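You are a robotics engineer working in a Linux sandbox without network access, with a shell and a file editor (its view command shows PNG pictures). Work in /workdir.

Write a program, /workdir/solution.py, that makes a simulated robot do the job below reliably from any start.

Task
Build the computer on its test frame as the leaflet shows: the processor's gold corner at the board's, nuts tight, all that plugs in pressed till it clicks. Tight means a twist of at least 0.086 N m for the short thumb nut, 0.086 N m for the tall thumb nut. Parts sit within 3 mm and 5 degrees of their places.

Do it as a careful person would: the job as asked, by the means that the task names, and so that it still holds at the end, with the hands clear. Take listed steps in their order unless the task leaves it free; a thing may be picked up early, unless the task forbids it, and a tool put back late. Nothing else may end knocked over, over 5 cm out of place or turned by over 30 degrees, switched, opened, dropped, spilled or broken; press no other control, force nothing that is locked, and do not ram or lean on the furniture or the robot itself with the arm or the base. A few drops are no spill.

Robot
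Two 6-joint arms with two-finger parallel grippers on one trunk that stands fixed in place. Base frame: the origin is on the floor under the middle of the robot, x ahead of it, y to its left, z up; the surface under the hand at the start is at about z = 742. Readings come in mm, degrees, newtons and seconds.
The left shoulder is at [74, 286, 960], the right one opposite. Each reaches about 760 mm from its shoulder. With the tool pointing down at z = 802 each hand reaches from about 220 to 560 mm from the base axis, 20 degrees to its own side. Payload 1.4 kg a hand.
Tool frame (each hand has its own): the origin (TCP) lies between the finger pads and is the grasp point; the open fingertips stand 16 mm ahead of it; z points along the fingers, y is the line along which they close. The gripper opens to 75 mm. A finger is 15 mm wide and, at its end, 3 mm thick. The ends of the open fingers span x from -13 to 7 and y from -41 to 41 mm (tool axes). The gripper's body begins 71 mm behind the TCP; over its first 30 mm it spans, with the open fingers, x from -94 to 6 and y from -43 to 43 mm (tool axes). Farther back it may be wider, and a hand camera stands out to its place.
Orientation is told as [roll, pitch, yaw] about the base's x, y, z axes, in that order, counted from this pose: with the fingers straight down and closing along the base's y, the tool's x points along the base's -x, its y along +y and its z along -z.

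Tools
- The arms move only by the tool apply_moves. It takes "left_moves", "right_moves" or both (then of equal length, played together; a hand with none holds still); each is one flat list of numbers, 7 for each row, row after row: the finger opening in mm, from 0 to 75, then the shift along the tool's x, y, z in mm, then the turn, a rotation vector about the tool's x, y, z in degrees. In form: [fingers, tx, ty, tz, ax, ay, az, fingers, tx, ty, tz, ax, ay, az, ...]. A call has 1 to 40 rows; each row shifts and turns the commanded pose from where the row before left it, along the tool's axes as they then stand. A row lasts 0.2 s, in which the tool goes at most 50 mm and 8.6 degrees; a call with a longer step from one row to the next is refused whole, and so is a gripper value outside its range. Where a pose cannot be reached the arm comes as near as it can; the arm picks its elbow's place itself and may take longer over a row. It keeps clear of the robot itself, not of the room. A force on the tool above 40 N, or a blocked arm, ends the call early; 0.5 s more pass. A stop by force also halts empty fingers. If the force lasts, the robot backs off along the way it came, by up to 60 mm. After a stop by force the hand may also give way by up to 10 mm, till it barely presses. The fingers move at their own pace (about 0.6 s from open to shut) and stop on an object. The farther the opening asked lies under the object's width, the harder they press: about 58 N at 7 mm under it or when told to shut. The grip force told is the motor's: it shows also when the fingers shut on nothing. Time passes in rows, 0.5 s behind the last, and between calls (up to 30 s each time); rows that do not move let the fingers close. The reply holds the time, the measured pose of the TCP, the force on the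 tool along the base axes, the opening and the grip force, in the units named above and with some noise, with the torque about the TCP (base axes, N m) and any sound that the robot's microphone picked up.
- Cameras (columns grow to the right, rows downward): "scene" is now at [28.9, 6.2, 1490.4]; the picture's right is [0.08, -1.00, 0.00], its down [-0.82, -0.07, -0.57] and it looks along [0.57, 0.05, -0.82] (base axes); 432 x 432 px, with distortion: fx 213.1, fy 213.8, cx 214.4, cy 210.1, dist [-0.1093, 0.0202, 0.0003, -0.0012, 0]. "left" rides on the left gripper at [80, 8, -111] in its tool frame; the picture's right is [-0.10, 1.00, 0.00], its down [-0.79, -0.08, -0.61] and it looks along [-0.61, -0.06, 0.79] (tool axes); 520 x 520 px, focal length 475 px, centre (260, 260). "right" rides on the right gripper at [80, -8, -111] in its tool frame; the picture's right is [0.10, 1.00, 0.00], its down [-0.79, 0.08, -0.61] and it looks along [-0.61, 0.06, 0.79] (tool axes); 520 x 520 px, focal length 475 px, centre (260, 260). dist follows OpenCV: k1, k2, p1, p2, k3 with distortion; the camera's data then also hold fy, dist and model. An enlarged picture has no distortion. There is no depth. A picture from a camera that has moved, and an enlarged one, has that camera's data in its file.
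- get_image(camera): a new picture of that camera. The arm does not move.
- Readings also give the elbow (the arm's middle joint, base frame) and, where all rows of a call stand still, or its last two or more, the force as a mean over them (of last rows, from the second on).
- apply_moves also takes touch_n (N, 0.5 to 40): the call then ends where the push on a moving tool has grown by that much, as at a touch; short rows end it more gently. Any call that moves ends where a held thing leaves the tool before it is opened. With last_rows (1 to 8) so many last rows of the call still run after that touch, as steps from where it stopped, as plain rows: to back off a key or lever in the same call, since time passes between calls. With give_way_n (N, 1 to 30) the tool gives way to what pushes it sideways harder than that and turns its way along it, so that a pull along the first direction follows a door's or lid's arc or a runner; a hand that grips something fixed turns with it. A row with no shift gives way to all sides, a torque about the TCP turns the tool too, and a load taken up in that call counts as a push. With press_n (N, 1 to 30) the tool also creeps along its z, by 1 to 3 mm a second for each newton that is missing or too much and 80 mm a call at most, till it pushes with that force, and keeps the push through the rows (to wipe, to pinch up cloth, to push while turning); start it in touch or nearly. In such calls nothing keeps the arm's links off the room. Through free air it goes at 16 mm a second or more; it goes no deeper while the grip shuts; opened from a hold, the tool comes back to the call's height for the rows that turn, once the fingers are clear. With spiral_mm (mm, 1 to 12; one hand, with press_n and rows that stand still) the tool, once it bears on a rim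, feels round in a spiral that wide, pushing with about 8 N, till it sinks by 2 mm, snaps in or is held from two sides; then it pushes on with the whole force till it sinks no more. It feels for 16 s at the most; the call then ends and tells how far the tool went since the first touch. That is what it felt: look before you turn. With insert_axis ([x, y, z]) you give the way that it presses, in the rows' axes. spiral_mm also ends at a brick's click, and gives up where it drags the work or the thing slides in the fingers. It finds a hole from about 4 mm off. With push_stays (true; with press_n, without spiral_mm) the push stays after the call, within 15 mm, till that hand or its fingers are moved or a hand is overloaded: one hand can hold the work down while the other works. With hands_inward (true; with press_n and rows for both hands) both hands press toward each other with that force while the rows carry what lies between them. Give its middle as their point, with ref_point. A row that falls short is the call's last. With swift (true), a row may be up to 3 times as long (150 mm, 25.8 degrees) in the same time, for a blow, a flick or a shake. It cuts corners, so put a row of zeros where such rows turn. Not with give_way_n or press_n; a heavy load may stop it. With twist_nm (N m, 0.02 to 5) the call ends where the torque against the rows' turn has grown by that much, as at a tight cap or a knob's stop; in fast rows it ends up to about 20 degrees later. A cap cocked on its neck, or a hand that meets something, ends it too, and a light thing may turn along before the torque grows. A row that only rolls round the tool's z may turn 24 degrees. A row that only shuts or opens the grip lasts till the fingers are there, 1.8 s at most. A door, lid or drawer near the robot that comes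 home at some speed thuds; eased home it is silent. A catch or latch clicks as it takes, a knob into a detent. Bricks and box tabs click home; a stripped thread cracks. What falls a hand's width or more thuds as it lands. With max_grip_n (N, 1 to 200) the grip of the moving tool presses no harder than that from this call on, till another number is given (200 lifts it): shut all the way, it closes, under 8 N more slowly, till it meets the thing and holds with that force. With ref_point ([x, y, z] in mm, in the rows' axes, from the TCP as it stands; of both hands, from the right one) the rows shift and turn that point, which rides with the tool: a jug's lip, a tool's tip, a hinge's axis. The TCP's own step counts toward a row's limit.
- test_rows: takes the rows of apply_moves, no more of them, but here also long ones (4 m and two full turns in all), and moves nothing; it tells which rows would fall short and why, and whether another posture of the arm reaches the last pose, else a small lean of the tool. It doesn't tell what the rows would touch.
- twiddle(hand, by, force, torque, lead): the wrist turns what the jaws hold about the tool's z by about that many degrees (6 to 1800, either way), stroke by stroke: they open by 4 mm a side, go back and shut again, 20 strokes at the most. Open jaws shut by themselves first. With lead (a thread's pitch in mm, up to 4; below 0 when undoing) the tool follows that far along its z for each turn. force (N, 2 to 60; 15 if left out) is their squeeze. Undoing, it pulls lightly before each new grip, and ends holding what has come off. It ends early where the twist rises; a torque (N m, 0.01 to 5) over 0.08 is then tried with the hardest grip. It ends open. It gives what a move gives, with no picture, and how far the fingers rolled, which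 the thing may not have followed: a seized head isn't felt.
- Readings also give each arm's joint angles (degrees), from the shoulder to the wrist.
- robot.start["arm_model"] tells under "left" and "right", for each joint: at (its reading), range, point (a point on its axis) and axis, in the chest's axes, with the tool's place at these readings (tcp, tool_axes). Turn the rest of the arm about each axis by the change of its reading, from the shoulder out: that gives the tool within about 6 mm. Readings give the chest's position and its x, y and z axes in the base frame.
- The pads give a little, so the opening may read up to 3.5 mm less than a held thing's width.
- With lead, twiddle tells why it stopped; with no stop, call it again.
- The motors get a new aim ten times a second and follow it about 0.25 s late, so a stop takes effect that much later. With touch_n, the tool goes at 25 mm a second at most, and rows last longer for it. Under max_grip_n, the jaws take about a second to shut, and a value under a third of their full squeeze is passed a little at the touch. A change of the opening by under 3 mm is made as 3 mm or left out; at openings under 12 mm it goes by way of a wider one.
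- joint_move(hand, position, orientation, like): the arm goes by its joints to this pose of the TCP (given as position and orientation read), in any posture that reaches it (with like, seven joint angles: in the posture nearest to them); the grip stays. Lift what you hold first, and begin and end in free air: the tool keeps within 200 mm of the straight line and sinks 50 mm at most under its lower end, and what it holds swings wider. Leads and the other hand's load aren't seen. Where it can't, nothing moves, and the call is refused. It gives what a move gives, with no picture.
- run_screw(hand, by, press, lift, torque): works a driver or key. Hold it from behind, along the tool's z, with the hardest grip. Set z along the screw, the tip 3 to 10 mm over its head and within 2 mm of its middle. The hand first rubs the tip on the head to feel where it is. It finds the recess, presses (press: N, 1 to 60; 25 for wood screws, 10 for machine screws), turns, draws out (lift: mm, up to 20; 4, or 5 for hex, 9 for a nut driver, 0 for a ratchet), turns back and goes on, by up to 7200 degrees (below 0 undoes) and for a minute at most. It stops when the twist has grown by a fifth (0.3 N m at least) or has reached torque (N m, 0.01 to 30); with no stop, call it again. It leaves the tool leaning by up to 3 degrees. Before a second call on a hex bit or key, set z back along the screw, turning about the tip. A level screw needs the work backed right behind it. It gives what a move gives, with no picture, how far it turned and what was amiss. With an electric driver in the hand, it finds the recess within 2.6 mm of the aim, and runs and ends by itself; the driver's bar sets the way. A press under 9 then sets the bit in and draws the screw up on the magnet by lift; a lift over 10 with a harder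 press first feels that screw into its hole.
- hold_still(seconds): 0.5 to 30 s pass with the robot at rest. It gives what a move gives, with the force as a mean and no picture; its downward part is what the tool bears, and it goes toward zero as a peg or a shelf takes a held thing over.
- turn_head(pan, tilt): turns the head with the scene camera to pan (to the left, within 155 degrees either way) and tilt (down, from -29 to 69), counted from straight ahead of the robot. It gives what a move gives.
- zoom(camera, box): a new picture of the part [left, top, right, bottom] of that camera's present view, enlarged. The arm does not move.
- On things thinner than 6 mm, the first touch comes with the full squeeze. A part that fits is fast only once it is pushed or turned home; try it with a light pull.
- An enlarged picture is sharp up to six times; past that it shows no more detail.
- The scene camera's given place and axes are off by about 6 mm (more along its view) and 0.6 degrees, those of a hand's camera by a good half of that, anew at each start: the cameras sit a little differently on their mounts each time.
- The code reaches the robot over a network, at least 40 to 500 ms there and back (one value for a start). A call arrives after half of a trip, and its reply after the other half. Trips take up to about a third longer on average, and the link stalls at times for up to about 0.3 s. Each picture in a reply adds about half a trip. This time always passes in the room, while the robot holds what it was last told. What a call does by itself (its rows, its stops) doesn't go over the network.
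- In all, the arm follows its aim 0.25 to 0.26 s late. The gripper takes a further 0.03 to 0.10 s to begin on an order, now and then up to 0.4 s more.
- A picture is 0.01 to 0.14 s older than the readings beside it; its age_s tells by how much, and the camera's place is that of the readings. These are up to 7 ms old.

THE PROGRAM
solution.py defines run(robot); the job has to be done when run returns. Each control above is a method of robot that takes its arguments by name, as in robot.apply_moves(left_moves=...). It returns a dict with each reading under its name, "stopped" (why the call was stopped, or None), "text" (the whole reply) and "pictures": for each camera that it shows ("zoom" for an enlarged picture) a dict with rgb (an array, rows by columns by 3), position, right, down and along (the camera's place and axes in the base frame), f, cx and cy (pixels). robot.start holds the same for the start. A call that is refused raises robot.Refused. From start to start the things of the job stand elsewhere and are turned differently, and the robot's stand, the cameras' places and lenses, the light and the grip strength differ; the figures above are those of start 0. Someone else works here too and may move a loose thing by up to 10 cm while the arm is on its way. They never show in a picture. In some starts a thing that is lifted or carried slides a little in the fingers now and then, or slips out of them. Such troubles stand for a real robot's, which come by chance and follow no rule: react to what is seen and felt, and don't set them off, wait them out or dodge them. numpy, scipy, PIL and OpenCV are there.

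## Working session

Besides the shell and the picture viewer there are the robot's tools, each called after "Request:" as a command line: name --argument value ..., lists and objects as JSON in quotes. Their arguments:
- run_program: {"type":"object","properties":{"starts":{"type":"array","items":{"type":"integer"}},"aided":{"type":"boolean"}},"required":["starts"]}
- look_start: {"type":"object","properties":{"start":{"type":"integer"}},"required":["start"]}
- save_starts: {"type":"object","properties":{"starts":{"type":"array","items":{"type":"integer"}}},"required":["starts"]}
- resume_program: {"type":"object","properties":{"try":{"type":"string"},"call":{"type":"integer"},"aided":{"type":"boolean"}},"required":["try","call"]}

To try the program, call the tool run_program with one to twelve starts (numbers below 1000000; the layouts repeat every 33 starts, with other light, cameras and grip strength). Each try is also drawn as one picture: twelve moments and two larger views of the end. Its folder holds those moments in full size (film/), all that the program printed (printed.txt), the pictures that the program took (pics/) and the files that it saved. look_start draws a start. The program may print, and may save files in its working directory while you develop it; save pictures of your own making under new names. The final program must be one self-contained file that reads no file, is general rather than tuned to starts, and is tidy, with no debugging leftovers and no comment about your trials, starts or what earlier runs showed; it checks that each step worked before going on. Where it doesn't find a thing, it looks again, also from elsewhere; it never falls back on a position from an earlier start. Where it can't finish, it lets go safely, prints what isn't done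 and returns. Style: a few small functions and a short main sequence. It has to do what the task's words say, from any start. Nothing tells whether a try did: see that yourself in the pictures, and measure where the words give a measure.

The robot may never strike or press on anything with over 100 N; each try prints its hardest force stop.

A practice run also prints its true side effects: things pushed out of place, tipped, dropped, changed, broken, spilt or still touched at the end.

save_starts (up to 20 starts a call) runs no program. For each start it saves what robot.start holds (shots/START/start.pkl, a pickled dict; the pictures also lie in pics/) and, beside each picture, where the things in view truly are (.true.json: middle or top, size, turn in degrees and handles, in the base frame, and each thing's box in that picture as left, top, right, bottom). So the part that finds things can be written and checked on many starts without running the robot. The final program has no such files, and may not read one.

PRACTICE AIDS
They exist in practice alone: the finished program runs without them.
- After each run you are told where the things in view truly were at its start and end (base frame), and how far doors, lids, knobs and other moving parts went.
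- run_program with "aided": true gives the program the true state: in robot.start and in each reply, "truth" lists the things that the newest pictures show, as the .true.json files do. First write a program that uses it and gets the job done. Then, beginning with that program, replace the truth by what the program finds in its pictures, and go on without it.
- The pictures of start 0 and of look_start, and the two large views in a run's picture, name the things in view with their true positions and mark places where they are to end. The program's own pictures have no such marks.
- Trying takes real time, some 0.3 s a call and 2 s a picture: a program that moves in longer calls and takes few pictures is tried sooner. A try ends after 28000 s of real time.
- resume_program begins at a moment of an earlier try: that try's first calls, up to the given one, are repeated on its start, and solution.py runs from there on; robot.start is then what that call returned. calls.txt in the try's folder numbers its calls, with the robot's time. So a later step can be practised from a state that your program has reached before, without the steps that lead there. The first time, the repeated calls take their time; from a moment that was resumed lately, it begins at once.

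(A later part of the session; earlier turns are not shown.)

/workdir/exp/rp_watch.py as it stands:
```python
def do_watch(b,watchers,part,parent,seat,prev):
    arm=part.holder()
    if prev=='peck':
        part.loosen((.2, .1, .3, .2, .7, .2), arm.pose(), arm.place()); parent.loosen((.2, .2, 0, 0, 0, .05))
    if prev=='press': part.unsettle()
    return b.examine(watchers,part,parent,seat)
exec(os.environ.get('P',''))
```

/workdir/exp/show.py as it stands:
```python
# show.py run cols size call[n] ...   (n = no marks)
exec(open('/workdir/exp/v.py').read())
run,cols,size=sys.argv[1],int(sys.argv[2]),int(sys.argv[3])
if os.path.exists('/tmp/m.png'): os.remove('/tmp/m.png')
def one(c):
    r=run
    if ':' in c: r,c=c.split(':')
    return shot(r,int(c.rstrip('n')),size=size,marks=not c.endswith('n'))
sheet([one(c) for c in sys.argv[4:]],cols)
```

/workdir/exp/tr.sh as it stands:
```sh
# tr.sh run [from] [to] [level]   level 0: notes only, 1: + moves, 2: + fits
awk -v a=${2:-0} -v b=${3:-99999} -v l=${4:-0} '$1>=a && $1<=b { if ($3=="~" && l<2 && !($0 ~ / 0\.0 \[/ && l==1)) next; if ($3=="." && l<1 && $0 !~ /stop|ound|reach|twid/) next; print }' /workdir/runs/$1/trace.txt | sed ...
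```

```bash
cd /workdir; W=170 bash exp/tr.sh 031_start15 249 360 0 | head -60; W=170 bash exp/tr.sh 031_start15 1232 1319 0 | head -40;  W=170 bash exp/tr.sh 031_start17 366 439 0 | head -40;  W=170 bash exp/tr.sh 031_start16 203 260 0 | head -40
```

```text
249 t541 STEP 2 short thumb nut
249 t541 STATE 2
257 t561 way [('left', (20), array([14.3, 0 , 10]), 1)] 7.82 [395 195 750]
264 t590 grasp off [0.8 -0.5 -0.4 0 0.3 0.2]
280 t617 way [('right', (16), array([8.8, 0 , 27.5]), 55)] 4.6 [432.8 -111.4 763.6]
295 t647 grasp off [0.4 1.9 0 0.7 -0.6 -0.1]
299 t657 watcher 3.0 [103.1 345.5 114]
303 t666 off [-3.3 -3.5 29.8 -0.4 -0.5 0.5]
306 t668 off [0.1 -0.8 12.6 -0.1 -0.1 0.3]
308 t672 pecked [0.7 0 5.1 0.4 0.2 -0.1] [0 0]
310 t672 off [2.5 -1.1 6.7 0.3 0.1 0.4]
311 t674 pecked [0.9 0 6.3 0.2 -0.3 -0.2] [-0.8 0.5]
313 t674 off [2.4 -2.8 7 0.1 -0.2 -0.2]
314 t677 pecked [-2.4 -0.6 6.8 0.1 0 -0.1] [-2.2 2]
316 t677 off [-2.5 -0.9 6.8 0.3 0.3 0.3]
319 t679 off [-0.1 1 10.6 0 0.1 0.6]
320 t682 pecked [-1.9 4.2 4.8 0.3 0.3 -0.1] [-1.1 1.9]
322 t682 off [1 1 6.9 0.3 0.2 -0.1]
323 t685 pecked [-0.2 2.3 6.9 0.3 -0.1 -0.2] [-1.1 1.9]
325 t685 off [0.5 1 6.9 0.2 -0.1 0.1]
326 t687 pecked [-1 0.3 6.4 0.4 0 -0.4] [-2.1 1.4]
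328 t687 off [-0.9 0.2 6.8 0.3 0 0]
331 t689 off [-0.1 0.5 12.3 -0.1 0.2 -0]
332 t692 pecked [-1.9 2 5 0.2 0.3 0.1] [-1 0.8]
334 t692 off [-0.7 0.7 6.6 0.1 0.2 0.3]
335 t694 pecked [0 4.2 6.1 0.4 -0.1 0.1] [-0.9 1.4]
337 t694 off [1.1 2.9 6.8 0.5 0 0.4]
338 t697 pecked [-2 0.8 6.6 0.3 -0.1 0.3] [-1.9 -0.8]
340 t697 off [-1.4 0 6.8 0.3 0.1 0.4]
340 t697 TROUBLE the short thumb nut did not go into its seat
343 t701 way [('right', (15.7), array([9.4, -0.4, 25.6]), 34)] 1.72 [432.1 -111.2 763.5]
346 t711 watcher 3.97 [103.1 345.5 114]
350 t719 off [-1.3 -0.9 25.7 0 -0.1 0.4]
353 t721 off [1.2 -1.3 12.7 0.1 -0.1 0.3]
355 t725 pecked [-0.7 0.9 2.9 0.6 0.3 0.1] [0 0]
357 t725 off [0.5 -0.4 3.8 0.4 0.2 -0.1]
1232 t2400 STEP 17 boot stick
1232 t2400 STATE 17
1232 t2400 way [('left', (17.3), array([-15 , 0 , 49.7]), 60)] 11.83 [281.3 232.7 746]
1240 t2424 grasp off [0 0 -0.7 -0.2 0.2 0.2]
1256 t2449 way [('left', (17.3), array([-15.1, 0 , 19.3]), 9), ('right', (17.3), array([1.4, 0 , 57.2]), 96)] 5.43 [528.7 -134.5 749.2]
1263 t2462 grasp off [0.7 0.5 -0.5 0.1 0 0.6]
1278 t2481 pass off [1.5 -0.2 0.8 0 0.1 0.4]
1282 t2490 TROUBLE the fingers missed the boot stick
1283 t2491 way [('left', (17.8), array([-15.9, 0.1, 19]), 66), ('right', (17.3), array([8.8, 0 , 53.5]), 71)] 4.94 [528.8 -134.4 749.2]
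1297 t2512 pass off [1.7 -0.3 -0.3 0.2 0.1 0.2]
1303 t2527 watcher 1.96 [-284.7 76.8 236.4]
1307 t2537 off [-1.4 -1.3 27.1 -1.1 0.7 0.4]
1310 t2540 off [-2 -0.3 14.2 0.1 0.4 0]
1311 t2543 pecked [-0.5 -2.2 8.3 -0.6 0 -0.1] [0 0]
1313 t2543 off [-0.3 0 9.2 1.2 0.1 -0.1]
1314 t2546 pressed 6 [-0.2 -0.3 -6.1] [-7.6 -0.9 6]
1315 t2547 pressed 11 [-0.5 -2.6 -8.4] [-6.3 -0.3 9.8]
1316 t2549 pressed 16 [-1 -4 -13.5] [5.7 -0.2 14.7]
1316 t2549 off [-1.4 -4 -4.3 0.2 0.5 -0.2]
1319 t2553 STEP 18 aerial
1319 t2553 STATE 18
1319 t2553 way [('right', (9.5), array([0 , -6.2, 80.7]), 30)] 1.89 [278 57.8 761.7]
366 t809 seated [-0.1 -0.1 0.3 -0.4 -0.2 -0.2]
366 t809 twin 1199 -0.23
366 t809 twin 1121 -0.24
366 t809 twin 1171 -0.25
366 t809 STEP 4 beeper
366 t809 STATE 4
373 t832 twin 729 -0.6
373 t832 way [('left', (12), array([12.4, 0 , -6.2]), 29), ('right', (12), array([-9.9, 0 , 24.2]), 126)] 9.33 [475.8 82.7 765.9]
376 t841 twin 750 -0.6
382 t847 grasp off [-0.3 -1.6 -2.3 -0.1 -0.2 0.2]
399 t875 pass off [0.6 -1.4 -0.8 -0.1 0.2 0]
403 t886 TROUBLE the fingers missed the beeper
404 t887 way [('left', (11.1), array([9.9, 5.1, -8.8]), 83), ('right', (12.0), array([-7.1, -4.1, 24.1]), 66)] 5.97 [475.8 82.7 765.9]
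417 t908 pass off [0.5 -1 0.4 0.2 0 -0.2]
423 t926 watcher 2.14 [-38.1 285.9 82.2]
427 t934 off [-0.7 -2.8 24.3 -1.3 0.4 -0.4]
430 t938 off [-0.8 0.1 12 -0.3 0 0.1]
432 t942 pecked [1.2 -0.4 0.7 0 -0.3 -0.1] [0 0]
434 t942 off [0.3 -1.6 1.5 -2.2 -0.7 0]
435 t945 pressed 6 [-0.6 -0.1 -0.6] [1.4 2.4 8.5]
436 t947 pressed 11 [-1.9 -0.3 -2.8] [4.3 5.6 10.9]
436 t947 off [0.7 -3.4 -1.2 -2.5 -0.6 -0]
439 t951 STEP 5 wireless card
439 t951 STATE 5
439 t951 way [('left', (3.3), array([0 , -1.3, 36.2]), 5)] 0.91 [474 150.8 764.4]
203 t422 STEP 2 short thumb nut
203 t422 STATE 2
228 t460 way [('left', (16), array([15 , 0 , 23.7]), 31)] 7.34 [423.7 66.3 763.8]
236 t475 grasp off [2.8 -1.3 -1.8 -0.6 -0.2 -0.2]
237 t476 TROUBLE the fingers missed the short thumb nut
259 t497 way [('left', (16), array([15.3, 0 , 15]), 1)] 8.58 [291 315 756.2]
```

```bash
cd /workdir; W=170 bash exp/tr.sh 031_start17 1228 1284 1 | grep -E " n[0-9]+ p" | head -50; python exp/show.py 031_start17 3 420 1229 1240 1241 1263 1264 1283
```

```text
1229 t2552  l n37 p[511.4 90.7 984.7] F[-0.9 1.8 -0.6] g74.6
1233 t2555  r n2 p[528.8 -67.4 846.5] F[9 2.8 2.8] g8.9
1236 t2558  r n1 p[529.2 -66.9 846.5] F[8 2.1 2] g8.9
1237 t2559  r n1 p[529 -65.4 846.2] F[2.3 1.4 -0.2] g8.9
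1238 t2560  r n1 p[529.9 -67.7 845.7] F[-10.1 -2.7 1.2] g8.6
1239 t2562  r n6 p[530.6 -66.6 844.4] F[-8.4 -2.5 5.5] g8.6
1242 t2566  r n6 p[523.3 -73.6 827.4] F[5.7 0.7 8.5] g8.9
1245 t2569  r n2 p[518.5 -75.1 840.3] F[9.7 0.9 -2.6] g8.9
1246 t2570  r n1 p[522 -70.6 849.1] F[2.3 0.4 -0.9] g8.9
1247 t2571  r n1 p[527 -70.2 845.9] F[-7.1 -2.9 3.4] g8.9
1250 t2574  r n1 p[526.7 -68.6 844.7] F[-5.5 -1.5 3.5] g8.9
1251 t2575  r n1 p[526.5 -68.2 844.7] F[0.6 -1.3 4.8] g8.6
1252 t2576  r n1 p[526.7 -68.4 844.4] F[-0.7 -0.7 4.9] g8.9
1253 t2578  r n6 p[527.2 -69.2 842.9] F[0.4 -2.5 11.8] g8.6
1256 t2581  r n1 p[532.7 -70.2 842.6] F[-5.9 -1.5 -2.4] g8.9
1259 t2584  r n1 p[533.1 -68.5 841.7] F[3.8 0.3 0.8] g8.9
1260 t2586  r n1 p[534.2 -68 839.7] F[-9.6 -2.8 0.6] g8.6
1261 t2586  r n1 p[534.2 -68.7 840.7] F[5 1.3 0.8] g8.9
1262 t2588  r n6 p[532.6 -69 838.2] F[-7.9 -3.3 6.4] g8.9
1265 t2593  r n6 p[533.4 -70.8 839.4] F[10.1 -0.2 7] g8.6
1268 t2597  r n6 p[532 -71 839.7] F[8.3 0.3 5.9] g8.6
1271 t2600  r n1 p[527.7 -71.6 841.4] F[-0.2 -1.2 -1.5] g8.6
1274 t2603  r n1 p[523.6 -69.3 839.7] F[-4 -1 -0.4] g8.6
1275 t2603  r n1 p[524.3 -70 840.9] F[-2.4 0 -0.4] g8.6
1276 t2605  r n6 p[524.2 -70.4 838.5] F[-3.7 -1.9 5.9] g8.6
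1279 t2609  r n6 p[526.7 -70.6 839] F[0.2 -1.7 6.4] g8.6
1282 t2613  r n6 p[527.6 -70.5 838.8] F[-4 -1.5 3.8] g8.9
```

View /tmp/m.png

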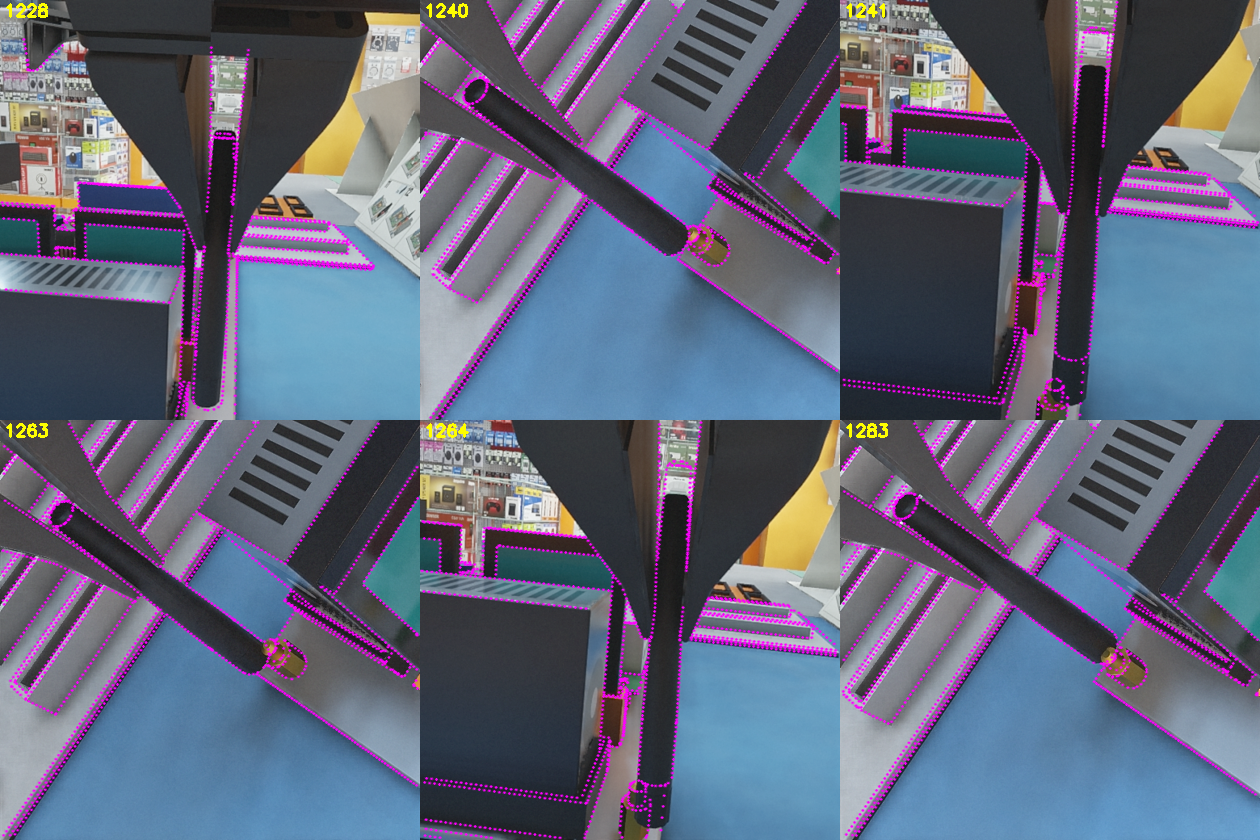

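```bash
cd /workdir; cat src/30_vision.py; W=170 bash exp/tr.sh 031_start17 1224 1245 2 | grep -v -E " n[0-9]+ p"
```

```text
# ---------------------------------------------------------------- seeing: shapes fitted to the edges in pictures

class View:
    """A picture with its camera, that camera's pose and the pose that the robot tells for it."""

    def __init__(self, picture, camera):
        u, _, v = np.linalg.svd(np.stack([picture[k] for k in ('right', 'down', 'along')], 1))
        self.told = shift(*picture['position'])
        self.told[:3, :3] = u @ v
        self.camera, self.pose, self.placed = camera, camera.pose(), False
        self.f, self.centre = picture['f'], np.array([picture['cx'], picture['cy']]) + PIXEL
        self.rgb = cv2.GaussianBlur(np.float32(picture['rgb']), (0, 0), .7)
        self.size = np.array(self.rgb.shape[1::-1])

    def project(self, points):
        p = (points - self.pose[:3, 3]) @ self.pose[:3, :3]
        return self.centre + self.f * p[..., :2] / np.maximum(p[..., 2:], 1.), p[..., 2]

    def rays(self, pixels):
        flat = (np.asarray(pixels) - self.centre) / self.f
        return np.concatenate([flat, np.ones_like(flat[..., :1])], -1) @ self.pose[:3, :3].T

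    def on_level(self, pixels, z):
        rays = self.rays(pixels)
        return self.pose[:3, 3] + rays * (z - self.pose[2, 3]) / rays[..., 2:]

    def shows(self, pixels, margin=2):
        return ((pixels > margin) & (pixels < self.size - 1 - margin)).all(-1)


PIXEL = -.5


def read_at(image, pixels):
    return cv2.remap(image, np.float32(pixels), None, cv2.INTER_LINEAR, borderMode=cv2.BORDER_REPLICATE)


def cast(view, scene, pixels):
    """Depth, number of the body and colour that the scene, a list of (solids, pose), shows at these pixels."""
    rays = view.rays(pixels)
    nearness, owner, colour = np.zeros(len(rays)), np.full(len(rays), -1), np.zeros((len(rays), 3))
    for number, (solids, pose) in enumerate(scene):
        eye, local = apply(inv(pose), view.pose[:3, 3]), rays @ pose[:3, :3]
        corners, depth = view.project(apply(pose, [solid.box for solid in solids]))
        low, high, cut = corners.min(1), corners.max(1), depth.min(1) <= 1
        overlaps = ((low <= pixels.max(0)) & (high >= pixels.min(0))).all(1)
        for k in np.flatnonzero((depth.max(1) > 1) & (cut | overlaps)):
            solid, (u, v) = solids[k], pixels.T
            chosen = np.flatnonzero(cut[k] | (u >= low[k, 0]) & (u <= high[k, 0]) & (v >= low[k, 1]) & (v <= high[k, 1]))
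            side = solid.planes[:, :3] @ eye + solid.planes[:, 3] + 1e-9
            if not len(chosen) or side.max() < 0:
                continue
            w = -(solid.planes[:, :3] / side[:, None]) @ local[chosen].T
            front = w[side > 0]
            hit = front.min(0) > np.maximum(w[side < 0].max(0), nearness[chosen])
            up = (solid.planes[side > 0, :3] @ pose[2, :3])[front[:, hit].argmin(0)]
            chosen = chosen[hit]
            nearness[chosen], owner[chosen] = front[:, hit].min(0), number
            colour[chosen] = solid.colour * (.7 + .3 * up[:, None])
    return 1 / np.maximum(nearness, 1e-5), owner, colour


def outline(view, bodies, others=(), spacing=5.):
    """Points on the bodies' visible edges, with each edge's normal in the picture, the colours on both sides,
    whether both are known, and whether the normal points out of the body (1), into it (-1) or neither."""
    ends, who = [], []
    for number, (solids, pose) in enumerate(bodies):
        eye = apply(inv(pose), view.pose[:3, 3])
        for solid in solids:
            edge = solid.points[solid.edges]
            front = (solid.faces * (eye - edge[:, :1])).sum(2) > 0
            sharp = (solid.faces[:, 0] * solid.faces[:, 1]).sum(1) < .7
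            keep = (front[:, 0] != front[:, 1]) | (front[:, 0] & sharp)
            ends.append(apply(pose, edge[keep]))
            who += [number] * keep.sum()
    ends, who = np.concatenate(ends), np.array(who)
    depth, span = np.maximum(view.project(ends)[1].mean(1), 60), ends[:, 1] - ends[:, 0]
    count = np.cumsum((norm(np.cross(span, unit(ends.mean(1) - view.pose[:3, 3])), axis=1) + .1 * norm(span, axis=1)) * view.f / depth / spacing)
    marks = np.arange(.5, count[-1])
    index = np.searchsorted(count, marks)
    part = 1 - (count[index] - marks) / np.diff(count, prepend=0)[index]
    points = ends[index, 0] + part[:, None] * span[index]
    pixels, depth = view.project(points)
    tangent = view.project(points + .1 * unit(span[index]))[0] - pixels
    keep = view.shows(pixels) & (depth > 20) & (norm(tangent, axis=1) > .03 * view.f / np.maximum(depth, 20))
    if not keep.any():
        return np.zeros((0, 3)), np.zeros((0, 2)), np.zeros((2, 0, 3)), np.zeros(0, bool), np.zeros(0)
    points, pixels, depth, who = points[keep], pixels[keep], depth[keep], who[index][keep]
    normals = unit(tangent[keep])[:, ::-1] * [1, -1]
    far, owner, colour = (v.reshape(2, len(points), *v.shape[1:]) for v in cast(
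        view, list(bodies) + list(others), np.concatenate([pixels - 1.2 * normals, pixels + 1.2 * normals])))
    slack = 1 + 6 * depth / view.f
    hidden = (far < depth - 3 * slack).any(0) | ((owner != who) & (owner >= 0) & (far < depth - slack)).any(0)
    inside = (owner == who) & (abs(far - depth) < 3 * slack)
    keep = ~hidden & inside.any(0) & (norm(colour[1] - colour[0], axis=1) > 8)
    return points[keep], normals[keep], colour[:, keep], (owner >= 0).all(0)[keep], [1., -1] @ inside[:, keep]


def edge_evidence(view, pixels, normals, colours, known, reach):
    """Along each normal, the offsets of the picture's edges and how well each suits the expected colours."""
    offsets = np.arange(-reach - 2., reach + 3)
    strip = read_at(view.rgb, pixels[:, None] + offsets[:, None] * normals[:, None])
    change = (strip[:, 2:] - strip[:, :-2]) / (12 + (strip[:, 2:] + strip[:, :-2]).mean(2, keepdims=True) * .06)
    expected = unit(colours[1] - colours[0])[:, None]
    size, fitting = norm(change, axis=2), (change * expected).sum(2)
    strength = np.where(known[:, None], np.maximum(.7 * fitting + .3 * size, .25 * size), size)
    before, here, after = strength[:, :-2], strength[:, 1:-1], strength[:, 2:]
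    peak = (here > before) & (here >= after)
    fine = .5 * (after - before) / np.maximum(2 * here - before - after, 1e-6)
    return offsets[2:-2] + peak * fine, peak * here ** 2 / (here ** 2 + .5)


def slopes(view, points, normals, pivot):
    """How far each edge moves in the picture per mm of shift and per degree of turn about the pivot."""
    pixels, depth = view.project(points)
    push = np.c_[view.f * normals, -((pixels - view.centre) * normals).sum(1)] / depth[:, None] @ view.pose[:3, :3].T
    return np.c_[push, np.radians(np.cross(points - pivot, push))]


def fit(view, bodies, others, pivot, spread, reaches, start, spacing):
    """The motion about the pivot that lays the bodies on their edges, its information matrix and each edge's support.

    The spread is the covariance of that motion beforehand. The bodies may look a little thicker or thinner than they are."""
    prior = np.diag([0] * 6 + [SWELL ** -2.]) + np.pad(inv(spread), (0, 1))
    total, information, support = np.zeros(6) if start is None else start, prior, np.zeros(0)
    for reach in reaches:
        motion = about(pivot, total)
        points, normals, colours, known, outward = outline(view, [(s, motion @ p) for s, p in bodies], others, spacing)
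        if len(points) < 5:
            return total, inv(spread), np.zeros(0)
        pixels, depth = view.project(points)
        slope = np.c_[slopes(view, points, normals, pivot + total[:3]), outward * view.f / depth]
        offsets, quality = edge_evidence(view, pixels, normals, colours, known, reach)
        step, rows = np.zeros(7), np.arange(len(points))
        for width in np.geomspace(reach * .7, max(1., reach / 5), 8):
            weight = quality / (1 + ((offsets - (slope @ step)[:, None]) / width) ** 2) ** 2
            best = weight.argmax(1)
            support = weight[rows, best]
            weighted = slope.T * support / (width ** 2 * max(2, len(rows) / 100))
            information = weighted @ slope + prior
            step = np.linalg.solve(information, weighted @ offsets[rows, best] - prior[:, :6] @ total)
        total = np.r_[total[:3] + step[:3], turn_of(turn(*step[3:6]) @ turn(*total[3:]))]
    return total, inv(inv(information)[:6, :6]), support


def orientation_field(view, blur):
    """Per pixel, the doubled angle of the edge there as a vector that is the longer the clearer the edge."""
    gx, gy = (cv2.Sobel(view.rgb, cv2.CV_32F, *d) / (48 + .24 * view.rgb.mean(2, keepdims=True)) for d in ((1, 0), (0, 1)))
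    xx, yy, xy = (gx * gx).sum(2), (gy * gy).sum(2), (gx * gy).sum(2)
    return cv2.GaussianBlur(np.dstack([xx - yy, 2 * xy]) / (xx + yy + 1)[..., None], (0, 0), blur)


def colour_match(seen, expected):
    """From 0 to 1, how well colours agree when light and shade are allowed for."""
    seen, expected = np.log(seen + 25), np.log(expected + 25)
    gap = seen - expected
    level = gap.mean(-1)
    return np.exp(-((gap - level[..., None]) ** 2).sum(-1) / .12 - level ** 2 / .5)


def slide(field, pixels, weights, reach):
    """The mean of weights times field over the pixels, for every shift of them by up to reach."""
    padded = np.pad(field, ((reach, reach), (reach, reach), (0, 0)))
    total = np.zeros((2 * reach + 1, 2 * reach + 1), np.float32)
    for (u, v), w in zip(np.rint(pixels).astype(int), np.float32(weights)):
        total += padded[v:v + 2 * reach + 1, u:u + 2 * reach + 1] @ w
    return total / max(len(pixels), 1)


def candidates(view, points, normals, pivot, spread, reach, count):
    """The likeliest motions about the pivot, from sliding these edges over the picture and turning them as is most in doubt."""
    field, found = orientation_field(view, 2.), []
    slope = np.array([slopes(view, points, np.tile(d, (len(points), 1)), pivot) for d in np.eye(2)])
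    slope, warp = np.concatenate(slope), np.concatenate(slope - slope.mean(1, keepdims=True))
    gain = np.linalg.solve(slope.T @ slope / len(slope) + inv(spread), slope.T / len(slope))
    root = np.linalg.cholesky(spread)
    _, sizes, modes = np.linalg.svd(warp @ root / len(points) ** .5, full_matrices=False)
    notch, turns = root @ modes[0] * 6 / sizes[0], min(int(sizes[0] / 2.4 + .5), 12)
    for start in notch * np.arange(-turns, turns + 1)[:, None]:
        pixels = view.project(apply(about(pivot, start), points))[0]
        seen = view.shows(pixels)
        x, y = (normals[seen] @ turn(z=-start[3:] @ view.pose[:3, 2])[:2, :2]).T
        score = slide(field, pixels[seen], np.c_[x * x - y * y, 2 * x * y], reach)
        for v, u in np.argwhere((score == cv2.dilate(score, np.ones((9, 9)))) & (score > max(.6 * score.max(), 0))):
            step = start + gain @ np.repeat([u - reach, v - reach], len(points))
            found.append((score[v, u] * (1 - .3 * np.hypot(u - reach, v - reach) ** 2 / reach ** 2), step))
    return [step for _, step in sorted(found, key=lambda f: -f[0])[:count]]


def locate(view, bodies, others, pivot, spread):
    """Like fit, with a search first where the bodies may be more than a few pixels from where they are expected."""
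    points, normals, *_ = outline(view, bodies, others)
    if len(points) < 6:
        return np.zeros(6), inv(spread), np.zeros(0)
    every = slice(None, None, 1 + len(points) // 250)
    slope = slopes(view, points[every], normals[every], pivot)
    reach = int(min(2.8 * np.percentile((slope @ spread * slope).sum(1), 90) ** .5, 110))
    starts = [None] + (candidates(view, points[every], normals[every], pivot, spread, reach, 3) if reach > 8 else [])
    spacing = np.clip(len(points) / 30, 2.5, 7)
    tries = [fit(view, bodies, others, pivot, spread, (8, 5), start, spacing) for start in starts]
    best = max(tries, key=lambda t: t[2].sum() / max(len(t[2]), 3.5 * len(points) / spacing) - .003 * t[0] @ inv(spread) @ t[0])
    return fit(view, bodies, others, pivot, spread, (4, 3), best[0], min(spacing, 4))
1224 t2533 grasp off [0.9 0.7 -0.5 0 -0.3 -0.1]
1228 t2542 ~ 1228 frame 0.56 [0 -0.2 0.3 -0.1 0 0.1] 0.5s
1228 t2542 ~ 1228 main board 0.67 [-0.1 0 -0.1 0 0 0] 0.2s
1228 t2542 ~ 1228 left tray 0.45 [-0.2 0.4 0.5 0.1 -0.1 0] 0.1s
1228 t2542 watcher 2.66 [9.3 237.7 296.1]
1230 t2552 ~ 1230 frame 0.56 [1.2 -1.1 0 -0.1 -0.2 -0.1] 0.2s
1230 t2552 ~ 1230 main board 0.53 [0.1 0 -0.1 0 -0.1 -0] 0.1s
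1230 t2552 ~ 1230 right tray 0.57 [0 0.1 -0.3 0 0 0] 0.1s
1232 t2552 ~ 1231 frame 0.42 [0.1 0.2 0.4 0 0 -0] 0.3s
1232 t2552 ~ 1232 frame 0.52 [0.2 -0.3 0.1 0 0 -0] 0.3s
1232 t2552 ~ 1231 aerial 0.57 0.54 [-0.5 4.9 8.7 -0.9 0.8 0.1] 0.4s
1232 t2552 off [-1.3 -4.9 35 -1.1 -1.1 0.1]
1235 t2555 ~ 1234 frame 0.39 [0 0.1 0.2 0 0 -0] 0.3s
1235 t2555 ~ 1235 frame 0.39 [0.8 -0.3 -0.2 0 0 -0] 0.8s
1235 t2555 ~ 1234 aerial 0.52 0.62 [0.2 0.6 -0.3 0 -0.1 0.2] 0.3s
1235 t2555 off [-1.9 -0.6 13.7 0.1 0.2 0.4]
1239 t2562 pecked [-1.8 3.8 12 1 0.4 -0.3] [0 0]
1241 t2562 ~ 1240 frame 0.40 [0 0.1 0.1 0 0 -0] 0.3s
1241 t2562 ~ 1241 frame 0.34 [-1.3 -0.3 -1.3 -0.1 0 0] 0.8s
1241 t2562 ~ 1240 aerial 0.51 0.62 [0.1 1.3 4.2 -0.7 0.1 -0] 0.3s
1241 t2562 off [-3.5 4.7 17.4 0.9 -0.3 -0.3]
1242 t2566 pecked [3.9 -5.4 -0.9 -0.7 -0.4 -0.2] [1.9 -1.8]
1244 t2566 ~ 1243 frame 0.38 [0.1 0.2 0.1 0 0 -0] 0.3s
1244 t2566 ~ 1244 frame 0.36 [-0.5 -0.6 -0.1 0 0 0.1] 0.8s
1244 t2566 ~ 1243 aerial 0.50 0.61 [0.3 -1 -0.3 -0.3 -0.1 -0.1] 0.4s
1244 t2566 off [3.2 -6 -1.3 -0.5 -0.8 0.2]
```

```bash
cd /workdir; ls exp/*.py | xargs -n1 basename | tr '\n' ' '; echo; cat exp/st.py; cat exp/dev.py 2>/dev/null | head -120; cat exp/build.py
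```

```text
ba.py base.py build.py cases.py dev.py drop.py e1.py e2.py e3.py e4.py e5.py e6.py ed.py fake.py ho.py mkcal.py mkcases.py mod1.py mod2.py ms.py mv.py off.py pk.py r1.py r2.py r3.py r4.py r5.py r6.py r7.py r8.py rp.py rp_watch.py rs.py show.py slips.py sol_028.py st.py sum.py t_cand.py t_drop.py t_dropview.py t_fake.py t_noway.py t_plan.py t_shove.py t_spot.py t_survey.py te.py tt.py u.py v.py wt.py 
# offline restore of a saved state:  b=restored(run,step)
exec(open('/workdir/exp/v.py').read())
def restored(run,step):
    st=pickle.load(open(f'/workdir/runs/{run}/state_{step}.pkl','rb'))
    class Fake: start=globals()['start'](0)
    b=Bench(Fake()); th=b.world.things; b.world.doubt=st['doubt'].copy()
    shapes={'table':TABLE,'frame':FRAME,'left tray':LEFT_TRAY,'right tray':RIGHT_TRAY,'chest':CHEST}
    for t,d in zip(th,st['things']):
        for k,v in d.items():
            if k=='has': t.solids=(t.kind.solids if isinstance(t,Part) else shapes[t.name]) if v else None
            else: setattr(t,k,th[v[1]] if isinstance(v,tuple) and v[0]=='T' else v)
    return b
def parked(b):
    for a in b.arms:
        a.joints=a.aim=a.joints_at(shift(150,520*SIDE[a.side],1000)@turn(z=40*SIDE[a.side])@OVER); a.local=a.pose_at(a.joints)
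def step_of(b,i):
    kind,on,seat=STEPS[i]; return next(p for p in b.parts if p.kind is kind and not p.fitted),(b.board if on else b.frame),seat


# ================= development shim (not part of the final program)
import pickle, time, traceback, base64, zlib, io, sys
np.set_printoptions(precision=1, suppress=True, linewidth=250)
class DEV: calls=0; seen=[]; trace=open('trace.txt','w'); now=0; truth={}; bench=None
def note(*a):
    print('%d t%.0f'%(DEV.calls,DEV.now),*[round(x,2) if isinstance(x,float) else x for x in a],file=DEV.trace,flush=True)
_call=Bench.call
def _logged(self,name,**k):
    DEV.calls+=1; r=_call(self,name,**k); DEV.now=r.get('time_s',DEV.now)
    if 'left_position' in r:
        extra=[l for l in r['text'].split('\n') if l and not l.startswith(('time_s','left_','right_','chest','head'))]
        arms=[a for a in self.arms if a.side+'_moves' in k or k.get('hand')==a.side]
        note('   .',name[:5],*['%s n%d p%s F%s g%.1f d%s'%(a.side[0],len(k.get(a.side+'_moves',[]))//7,a.place(),a.force,a.gap,a.aim-a.joints) if 0 else '%s n%d p%s F%s g%.1f'%(a.side[0],len(k.get(a.side+'_moves',[]))//7,a.place(),a.force,a.gap) for a in arms],*extra)
    for t in r.get('truth') or []: DEV.truth.setdefault(t['name'],[]).append((DEV.calls,t))
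    return r
Bench.call=_logged
_picture=Bench.picture
def _pic(self,*a,**k):
    v=_picture(self,*a,**k); v.call=DEV.calls; return v
Bench.picture=_pic
_observe=World.observe
def _obs(self,thing,*views,**k):
    camera=views[0].camera; before=inv(camera.pose())@thing.pose(); t=time.time(); s=_observe(self,thing,*views,**k)
    note('   ~',getattr(views[0],'call',0),thing.name,*['-' if a is None else '%.2f%s'%(m,'' if a else '!') for a,m in zip(s,self.merits)],step_to(camera.pose()@before,thing.pose()),'%.1fs'%(time.time()-t))
    for v,a,m in zip(views,s,self.merits):
        DEV.seen.append(dict(call=getattr(v,'call',0),name=thing.name,support=a and m,camera=v.camera.pose(),poses=[(t.name,t.pose()) for t in self.things if t.solids],hands=[(t.pose(),t.gap) for t in self.things if isinstance(t,Hand)],pose=thing.pose()))
    return s
World.observe=_obs
def save_state(bench,tag):
    th=bench.world.things; ix={id(t):i for i,t in enumerate(th)}
    st=dict(calls=DEV.calls,doubt=bench.world.doubt,lenses={n:{k:v for k,v in l.items() if k!='rgb'} for n,l in bench.lenses.items()},
        things=[{k:(('T',ix[id(v)]) if isinstance(v,Thing) else v) for k,v in vars(t).items() if k not in('world','bench','kind','solids','states')}|{'has':bool(t.solids)} for t in th],
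        extra={k:v for k,v in vars(bench).items() if isinstance(v,(int,float,str,bool))})
    pickle.dump(st,open('state_%s.pkl'%tag,'wb')); note('STATE',tag)
def restore_state(robot,st):
    robot.start.setdefault('pictures',{}); bench=Bench(robot); th=bench.world.things; bench.lenses=st['lenses']; bench.world.doubt=st['doubt'].copy(); DEV.calls=st['calls']; vars(bench).update(st['extra'])
    shapes={'table':TABLE,'frame':FRAME,'left tray':LEFT_TRAY,'right tray':RIGHT_TRAY,'chest':CHEST}
    for t,d in zip(th,st['things']):
        for k,v in d.items():
            if k=='has': t.solids=(t.kind.solids if isinstance(t,Part) else shapes[t.name]) if v else None
            else: setattr(t,k,th[v[1]] if isinstance(v,tuple) and v[0]=='T' else v)
    return bench
def finish():
    pickle.dump(dict(seen=DEV.seen,truth=DEV.truth),open('seen.pkl','wb'))
# build.py script.py [run tag]  -> solution.py (dev build; with a saved state embedded for resume)
import sys,glob,base64,zlib,pickle
s=''.join(open(f).read() for f in sorted(glob.glob('/workdir/src/[0-9]*.py')))
if len(sys.argv)>1:
    s+=open('/workdir/exp/dev.py').read()+'\nSTATE=None\n'
    if len(sys.argv)>2:
        raw=open(f'/workdir/runs/{sys.argv[2]}/state_{sys.argv[3]}.pkl','rb').read(); print('resume at call',pickle.loads(raw)['calls'])
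        s+='STATE=pickle.loads(zlib.decompress(base64.b64decode(%r))); TAG=%r\n'%(base64.b64encode(zlib.compress(raw)).decode(),sys.argv[3])
    s+=open(sys.argv[1]).read()
compile(s,'solution.py','exec'); open('/workdir/solution.py','w').write(s)
```

```bash
cd /workdir; cat exp/show.py; cat exp/rp.py | head -60; cat exp/cases.py | head -60; cat exp/mkcases.py | head -40
```

```text
# show.py run cols size call[n] ...   (n = no marks)
exec(open('/workdir/exp/v.py').read())
run,cols,size=sys.argv[1],int(sys.argv[2]),int(sys.argv[3])
if os.path.exists('/tmp/m.png'): os.remove('/tmp/m.png')
def one(c):
    r=run
    if ':' in c: r,c=c.split(':')
    return shot(r,int(c.rstrip('n')),size=size,marks=not c.endswith('n'))
sheet([one(c) for c in sys.argv[4:]],cols)
# rp.py tag run[:step[:k]]... : replays recorded insertions through the present estimator
exec(open('/workdir/exp/off.py').read())
V=int(os.environ.get('V',0))
def load_pic(f):
    j=json.load(open(f[:-4]+'.json')); j=j.get('camera',j) if isinstance(j.get('camera'),dict) else j
    return {**j,'rgb':cv2.imread(f)[...,::-1]}
LOG=[]
_observe=World.observe
def _obs(self,thing,*views,**k):
    c=views[0].camera; before=inv(c.pose())@thing.pose(); t=time.time(); s=_observe(self,thing,*views,**k)
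    if V>1: print('      ~',views[0].call,thing.name,s,self.merits.round(2),step_to(c.pose()@before,thing.pose()).round(1),'%.1fs'%(time.time()-t))
    LOG.extend((thing.name,a and m) for a,m in zip(s,self.merits)); return s
World.observe=_obs
def setup(case):
    b=bench_at(case['run'],str(case['step'])); kind,onb,seat=STEPS[case['step']]; e=case['first']; arm=b.arms[case['holder']]
    part=next(p for p in b.parts if p.kind is kind and not p.fitted); ep=dict(e['poses'])
    for t in (b.frame,*b.trays): t.local=ep[t.name]
    b.frame.loosen((1,1,.1,.02,.02,.3))
    if int(case['run'][:3])<26:
        b.frame.local=shift(z=.6)@b.frame.local
        for p in b.parts:
            if p.fitted and p.parent in(b.frame,b.board): p.local=p.local.copy(); p.local[2,3]=min((s for k,_,s in STEPS if k is p.kind),key=lambda s:norm(s[:2,3]-p.local[:2,3]))[2,3]
    part.solids=kind.solids; part.settle(arm,inv(e['hands'][case['holder']][0])@e['poses'][case['index']][1],(0,)*6)
    part.loosen((.9,.2,.9,.5,1.5,.5),arm.pose(),arm.place()); arm.load=part; part.stray=False
    for a,(P,g) in zip(b.arms,e['hands']): a.gap=g
    b.queue=[]; b.views={}
    def picture(arm=None,points=None):
        s,c,f=next(q for q in b.queue if q[0]==b.arms.index(arm)); pic=load_pic(f); v=View(pic,arm.camera); v.raw=pic['rgb']; v.call=c; arm.take(v.told@inv(MOUNT[arm.side])); v.pose=arm.camera.pose(); b.views[c]=v; return v
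    b.picture=picture
    return b,part,(b.board if onb else b.frame),seat,arm
def overlay(b,v,size=500):
    v.pose=v.camera.pose(); im=draw(v,[x for t in b.world.things if t.name not in('table','chest') for x in t.bodies()],size=size,spacing=6); cv2.putText(im,str(v.call),(4,16),0,.55,(0,255,255),2); return im
CAL=pickle.load(open('/workdir/exp/ins/cal.pkl','rb')); SHOW=[int(a) for a in os.environ.get('SHOW','').split()]; IMS=[]
def replay(case,most=int(os.environ.get('MOST',4))):
    b,part,parent,seat,arm=setup(case); out=[]; kind=part.kind; watchers=[arm.other(),arm]; prev=None
    for op in case['ops']:
        if op[0]=='look':
            b.queue=[op[1:]]; b.arms[op[1]].misses=0
            if op[1]!=case['holder']: b.arms[op[1]].gap=75
            b.look(b.arms[op[1]])
            if op[2] in SHOW: IMS.append(overlay(b,b.views[op[2]]))
        elif op[0]=='watch':
            b.queue=op[1]
            for s,c,f in op[1]: b.arms[s].take(View(load_pic(f)).told@inv(MOUNT[b.arms[s].side])); b.arms[s].gap=op[4][s]
            if not out:
                P=parent.pose()@seat; seat=seat@min(kind.turns,key=lambda t:norm(turn_of(inv(P@t)@part.pose())))
            seen=do_watch(b,[b.arms[s] for s,_,_ in op[1]],part,parent,seat,prev if out else 'first')
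            est=apply(inv(parent.pose())@part.pose(),kind.middle)-apply(seat,kind.middle); seen=bool(seen); out.append((op[1][-1][1],est,op[2],op[3],prev,seen,np.mean(offset(part,parent,seat)[1])))
            if V: print('  ',op[1][-1][1],prev,'est',est.round(1),'true',None if op[2] is None else (op[2]-CAL.get((case['run'],case['step']),Z)).round(1),seen)
            IMS.extend(overlay(b,b.views[c]) for _,c,_ in op[1] if c in SHOW)
            if len(out)>=most: break
        prev=op[0]
    return out
exec(open('/workdir/exp/rp_watch.py').read())
if __name__=='__main__':
    res=[]
    for a in sys.argv[2:]:
        run,*sel=a.split(':'); cases=pickle.load(open(f'/workdir/exp/ins/{run}.pkl','rb'))
        if sel: cases=[c for c in cases if c['step']==int(sel[0])]; cases=cases[int(sel[1]):][:1] if sel[1:] else cases[:1]
        for case in cases:
# collects inspect view pairs from runs -> /workdir/exp/cases.pkl  (scene poses, views, truth)
exec(open('/workdir/exp/off.py').read())
import re
out=[]
for run in sys.argv[1:]:
    S=seen(run); byc={}
    for e in S['seen']: byc.setdefault(e['call'],[]).append(e)
    calls=[(int(l.split()[0]),l.split()[-1]) for l in open(f'/workdir/runs/{run}/calls.txt')]; name=dict(calls)
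    steps=[(int(l.split()[0]),l.split(None,4)[4].strip()) for l in open(f'/workdir/runs/{run}/trace.txt') if ' STEP ' in l]
    for c,n in calls:
        if n=='zoom' and c not in byc and name.get(c-1)=='get_image' and name.get(c-2)=='apply_moves':
            d=next((k for k in range(c+2,c+6) if name.get(k)=='zoom' and name.get(k-1)=='get_image'),None)
            if d is None or (c-1) not in byc or (d-1) not in byc or (out and out[-1]['calls'][1]==c and out[-1]['run']==run): continue
            st=[s for s in steps if s[0]<=c]
            if not st: continue
            kind=st[-1][1]; cams=[byc[k-1][-1] for k in (c,d)]
            tr={}
            for k,t in S['truth'].get(kind,[]):
                if c-3<=k<=d+3: tr[tuple(t['centre'])]=t
            out.append(dict(run=run,calls=(c,d),kind=kind,cams=[e['camera'] for e in cams],hands=[e['hands'] for e in cams],poses=cams[1]['poses'],truth=list(tr.values())))
pickle.dump(out,open('/workdir/exp/cases.pkl','wb'))
for i,o in enumerate(out): print(i,o['run'][4:],o['calls'],o['kind'][:10],[(t['centre'],t['tilt']) for t in o['truth']])
# mkcases.py run... : cuts the insertions of runs into replayable cases -> exp/ins/<run>.pkl
exec(open('/workdir/exp/off.py').read())
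import re
os.makedirs('/workdir/exp/ins',exist_ok=True)
for run in sys.argv[1:]:
    S=seen(run); T=S['truth']; by={}
    for e in S['seen']: by.setdefault(e['call'],[]).append(e)
    calls={int(l.split()[0]):l.split()[-1] for l in open(f'/workdir/runs/{run}/calls.txt')}
    C=[c for c,n in calls.items() if n in('zoom','get_image')]
    F=sorted(glob.glob(f'/workdir/runs/{run}/pics/*.png'),key=lambda f:int(os.path.basename(f).split('_')[0])); file={c:F[i-len(C)] for i,c in enumerate(C)}
    L=[l.split() for l in open(f'/workdir/runs/{run}/trace.txt')]; cases=[]; step=None; cur=None
    def side(c):
        e=by[c][0]; return int(np.argmin([norm((P@MOUNT[s])[:3,3]-e['camera'][:3,3]) for (P,g),s in zip(e['hands'],SIDE)]))
    def tp(name,c): return min(T[name],key=lambda x:abs(x[0]-c))[1]
    for w in L:
        if len(w)<3 or not w[0].isdigit(): continue
        c=int(w[0])
        if w[2]=='STEP': step=int(w[3]); cur=None
        elif w[2]=='watcher' and c in by:
            kind,onb,seat=STEPS[step]; e=by[c][-1]; h=side(c); names=[n for n,_ in e['poses']]
            k=min((i for i,n in enumerate(names) if n==kind.name),key=lambda i:norm(apply(e['poses'][i][1],kind.middle)-e['hands'][h][0][:3,3]))
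            cur=dict(run=run,step=step,holder=h,first=e,index=k,ops=[('look',h,c,file[c])],last=c); cases.append(cur)
        elif cur and w[2] in('TROUBLE','seated','tighten'): cur=None
        elif cur and w[2]=='~' and c>cur['last']:
            cur['last']=c
            if calls[c]=='get_image': cur['ops'].append(('look',side(c),c,file[c]))
            else: cur.setdefault('zooms',[]).append((side(c),c,file[c]))
        elif cur and w[2]=='off' and cur.get('zooms'):
            z=cur.pop('zooms'); nm={'coin cell':'clock cell'}.get(kind.name,kind.name); ts=[t for cc,t in T.get(nm,[]) if c-2<=cc<=c]
            b=tp('main board',c+400 if step==0 else c); P=shift(*b['centre'])@turn(z=b['yaw'])@shift(*-BOARD.middle)
            if not onb: P=P@inv(BOARD_SEAT)
            G=apply(P@seat,kind.middle); t=min(ts,key=lambda t:norm(np.array(t['centre'])-G),default=None)
            est=by[c][-1]; ep=dict(est['poses'][:]); par=ep['main board' if onb else 'frame']
            cur['ops'].append(('watch',z,None if t is None else (np.array(t['centre'])-G)@P[:3,:3],apply(inv(par)@est['poses'][cur['index']][1],kind.middle)-apply(seat,kind.middle),[g for _,g in est['hands']]))
        elif cur and w[2]=='pecked': cur['ops'].append(('peck',))
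        elif cur and w[2]=='pressed' and cur['ops'][-1][0]!='press': cur['ops'].append(('press',))
        elif cur and w[2]=='.' and 'snap' in w: cur['ops'].append(('snap',)); cur=None
    pickle.dump(cases,open(f'/workdir/exp/ins/{run}.pkl','wb')); print(run,len(cases),sum(o[0]=='watch' for c in cases for o in c['ops']))
```

```bash
cd /workdir; python exp/show.py 031_start17 2 640 1231 1232 1333 1296
```

```text
(no output)
```

View /tmp/m.png

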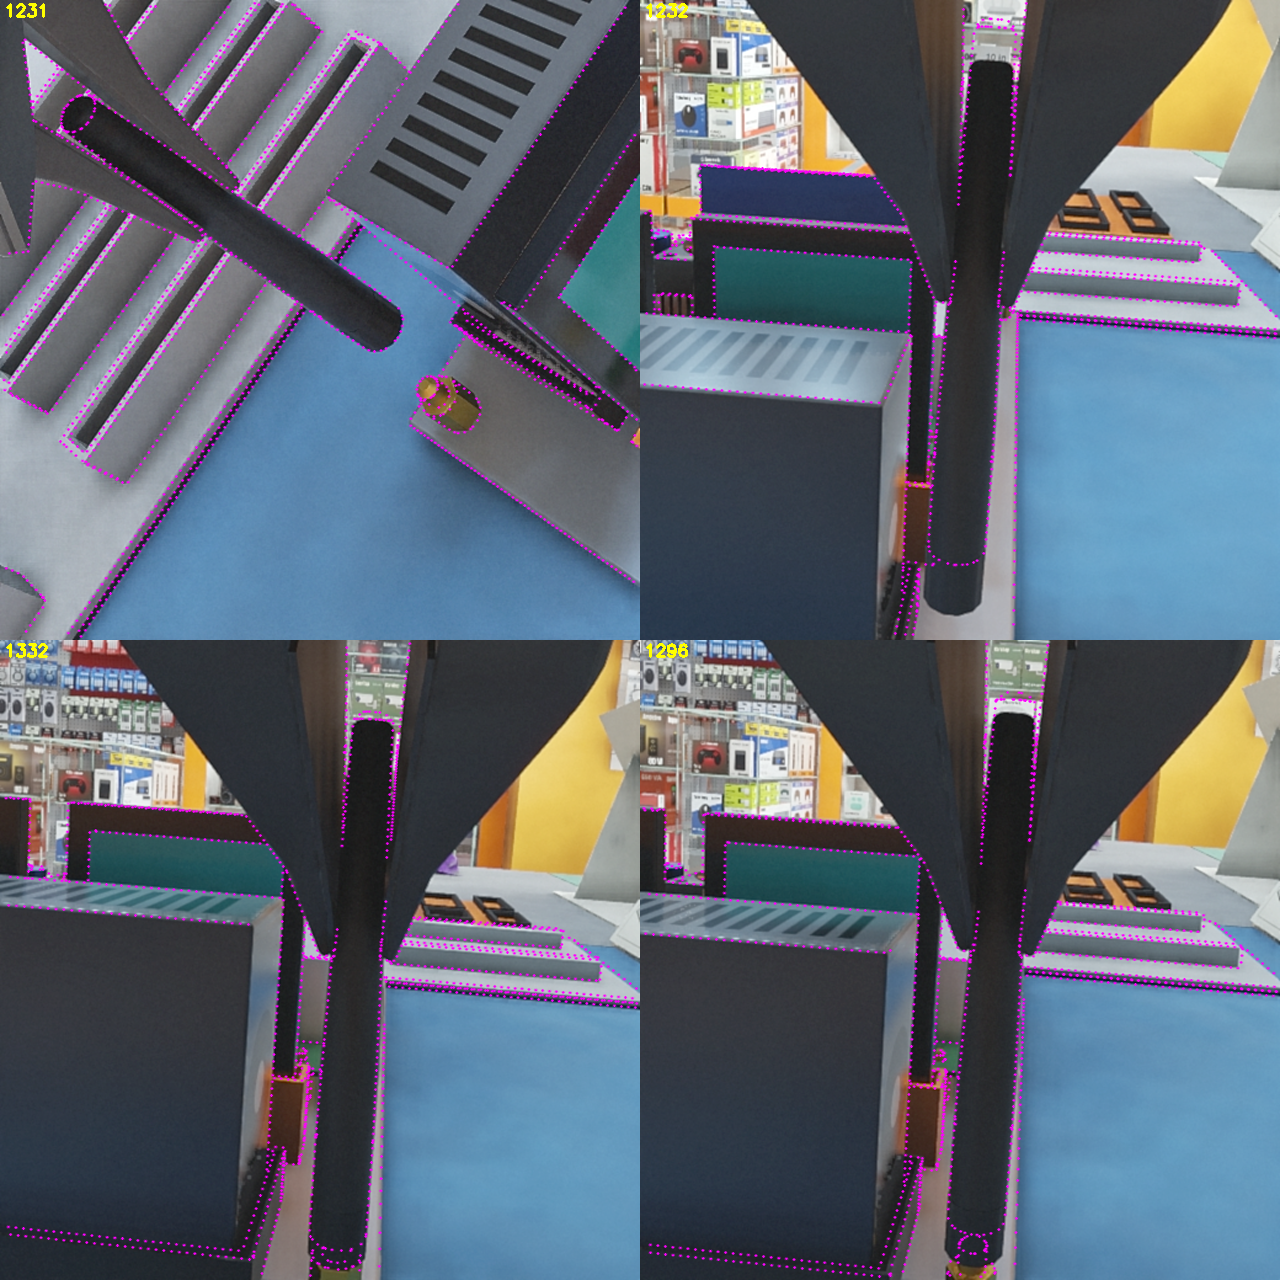

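```bash
cd /workdir; sed -n 60,100p exp/rp.py; cat exp/rp_watch.py; cat exp/mkcal.py; ls exp/ins; cat exp/rs.py
```

```text
        for case in cases:
            if V: print(run,case['step'],STEPS[case['step']][0].name)
            LOG.clear(); t=time.time(); res.append((run,case['step'],replay(case),list(LOG),time.time()-t))
    pickle.dump(res,open(f'/tmp/rp_{sys.argv[1]}.pkl','wb'))
    if IMS: sheet(IMS,min(3,len(IMS)))
def do_watch(b,watchers,part,parent,seat,prev):
    arm=part.holder()
    if prev=='peck':
        part.loosen((.2, .1, .3, .2, .7, .2), arm.pose(), arm.place()); parent.loosen((.2, .2, 0, 0, 0, .05))
    if prev=='press': part.unsettle()
    return b.examine(watchers,part,parent,seat)
exec(os.environ.get('P',''))
# truth of each part once seated, against its nominal seat -> exp/ins/cal.pkl
exec(open('/workdir/exp/off.py').read())
cal={}
for f in glob.glob('/workdir/exp/ins/0*.pkl'):
    run=os.path.basename(f)[:-4]; T=seen(run)['truth']; ends={int(l.split()[3])-1:int(l.split()[0]) for l in open(f'/workdir/runs/{run}/trace.txt') if l.split()[2:3]==['STEP']}
    for step,(kind,onb,seat) in enumerate(STEPS):
        if step not in ends or kind in NUTS or step==0: continue
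        nm={'coin cell':'clock cell'}.get(kind.name,kind.name); es=[]
        for c,t in T.get(nm,[]):
            if ends[step]-3<=c<=ends[step]+60:
                b=min(T['main board'],key=lambda x:abs(x[0]-c))[1]; P=shift(*b['centre'])@turn(z=b['yaw'])@shift(*-BOARD.middle)
                if not onb: P=P@inv(BOARD_SEAT)
                e=(np.array(t['centre'])-apply(P@seat,kind.middle))@P[:3,:3]
                if norm(e)<4.5: es.append(e)
        if es: cal[run,step]=es[0]
pickle.dump(cal,open('/workdir/exp/ins/cal.pkl','wb'))
for s in range(20):
    v=[e for (r,k),e in cal.items() if k==s]
    if v: print(s,STEPS[s][0].name,len(v),np.mean(v,0).round(1),np.std(v,0).round(1))
021_start0.pkl
021_start4.pkl
021_start7.pkl
021_start9.pkl
022_start1.pkl
022_start11.pkl
022_start3.pkl
022_start5.pkl
023_start10.pkl
023_start11.pkl
023_start2.pkl
023_start3.pkl
025_start14.pkl
025_start18.pkl
025_start19.pkl
025_start2.pkl
cal.pkl
import pickle,sys,numpy as np
np.set_printoptions(precision=1,suppress=True,linewidth=200)
R=[r for s in 'ab' for r in pickle.load(open(f'/tmp/rp_{sys.argv[1]}_{s}.pkl','rb'))]
E={}; cal=pickle.load(open('/workdir/exp/ins/cal.pkl','rb'))
for run,step,out,log,t in R:
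    for o in out[1:]:
        if o[2] is not None: E.setdefault(step,[]).append((o[1]-o[2]+cal.get((run,step),np.array([0,0,1.])),run,o[0]))
med0={s:np.median([e[0] for e in E[s]],0) for s in E}; med={s:np.zeros(3) for s in E}; A=np.array([e[0]-med[s] for s in E for e in E[s]])
print('n',len(A),'time %.0f'%sum(r[4] for r in R),'xy50/90/99',np.percentile(np.linalg.norm(A[:,:2],axis=1),[50,90,99]).round(2).tolist(),'z',np.percentile(abs(A[:,2]),[50,90,99]).round(2).tolist())
print('medians',{s:med0[s].round(1).tolist() for s in sorted(med)} if len(sys.argv)>2 else '')
bad={}
for s in E:
    for e,run,c in E[s]:
        d=e-med[s]
        if np.linalg.norm(d[:2])>2.2 or abs(d[2])>2: bad.setdefault((run[2:].replace('_start','/'),s),[]).append((c,d))
print(len(bad),'bad:',*['%s:%d@%d%s'%(*k,v[-1][0],v[-1][1]) for k,v in bad.items()])
L=[l for r in R for l in r[3]]
for name,f in (('big',lambda n:n in('frame','main board')),('parts',lambda n:n not in('frame','main board','left tray','right tray','left','right'))):
    s=[x for n,x in L if f(n)]; print(name,len(s),'none',sum(x is None for x in s),'zero',sum(x==0 for x in s),np.percentile([x for x in s if x],[2,10,50,90]).round(2).tolist())
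```

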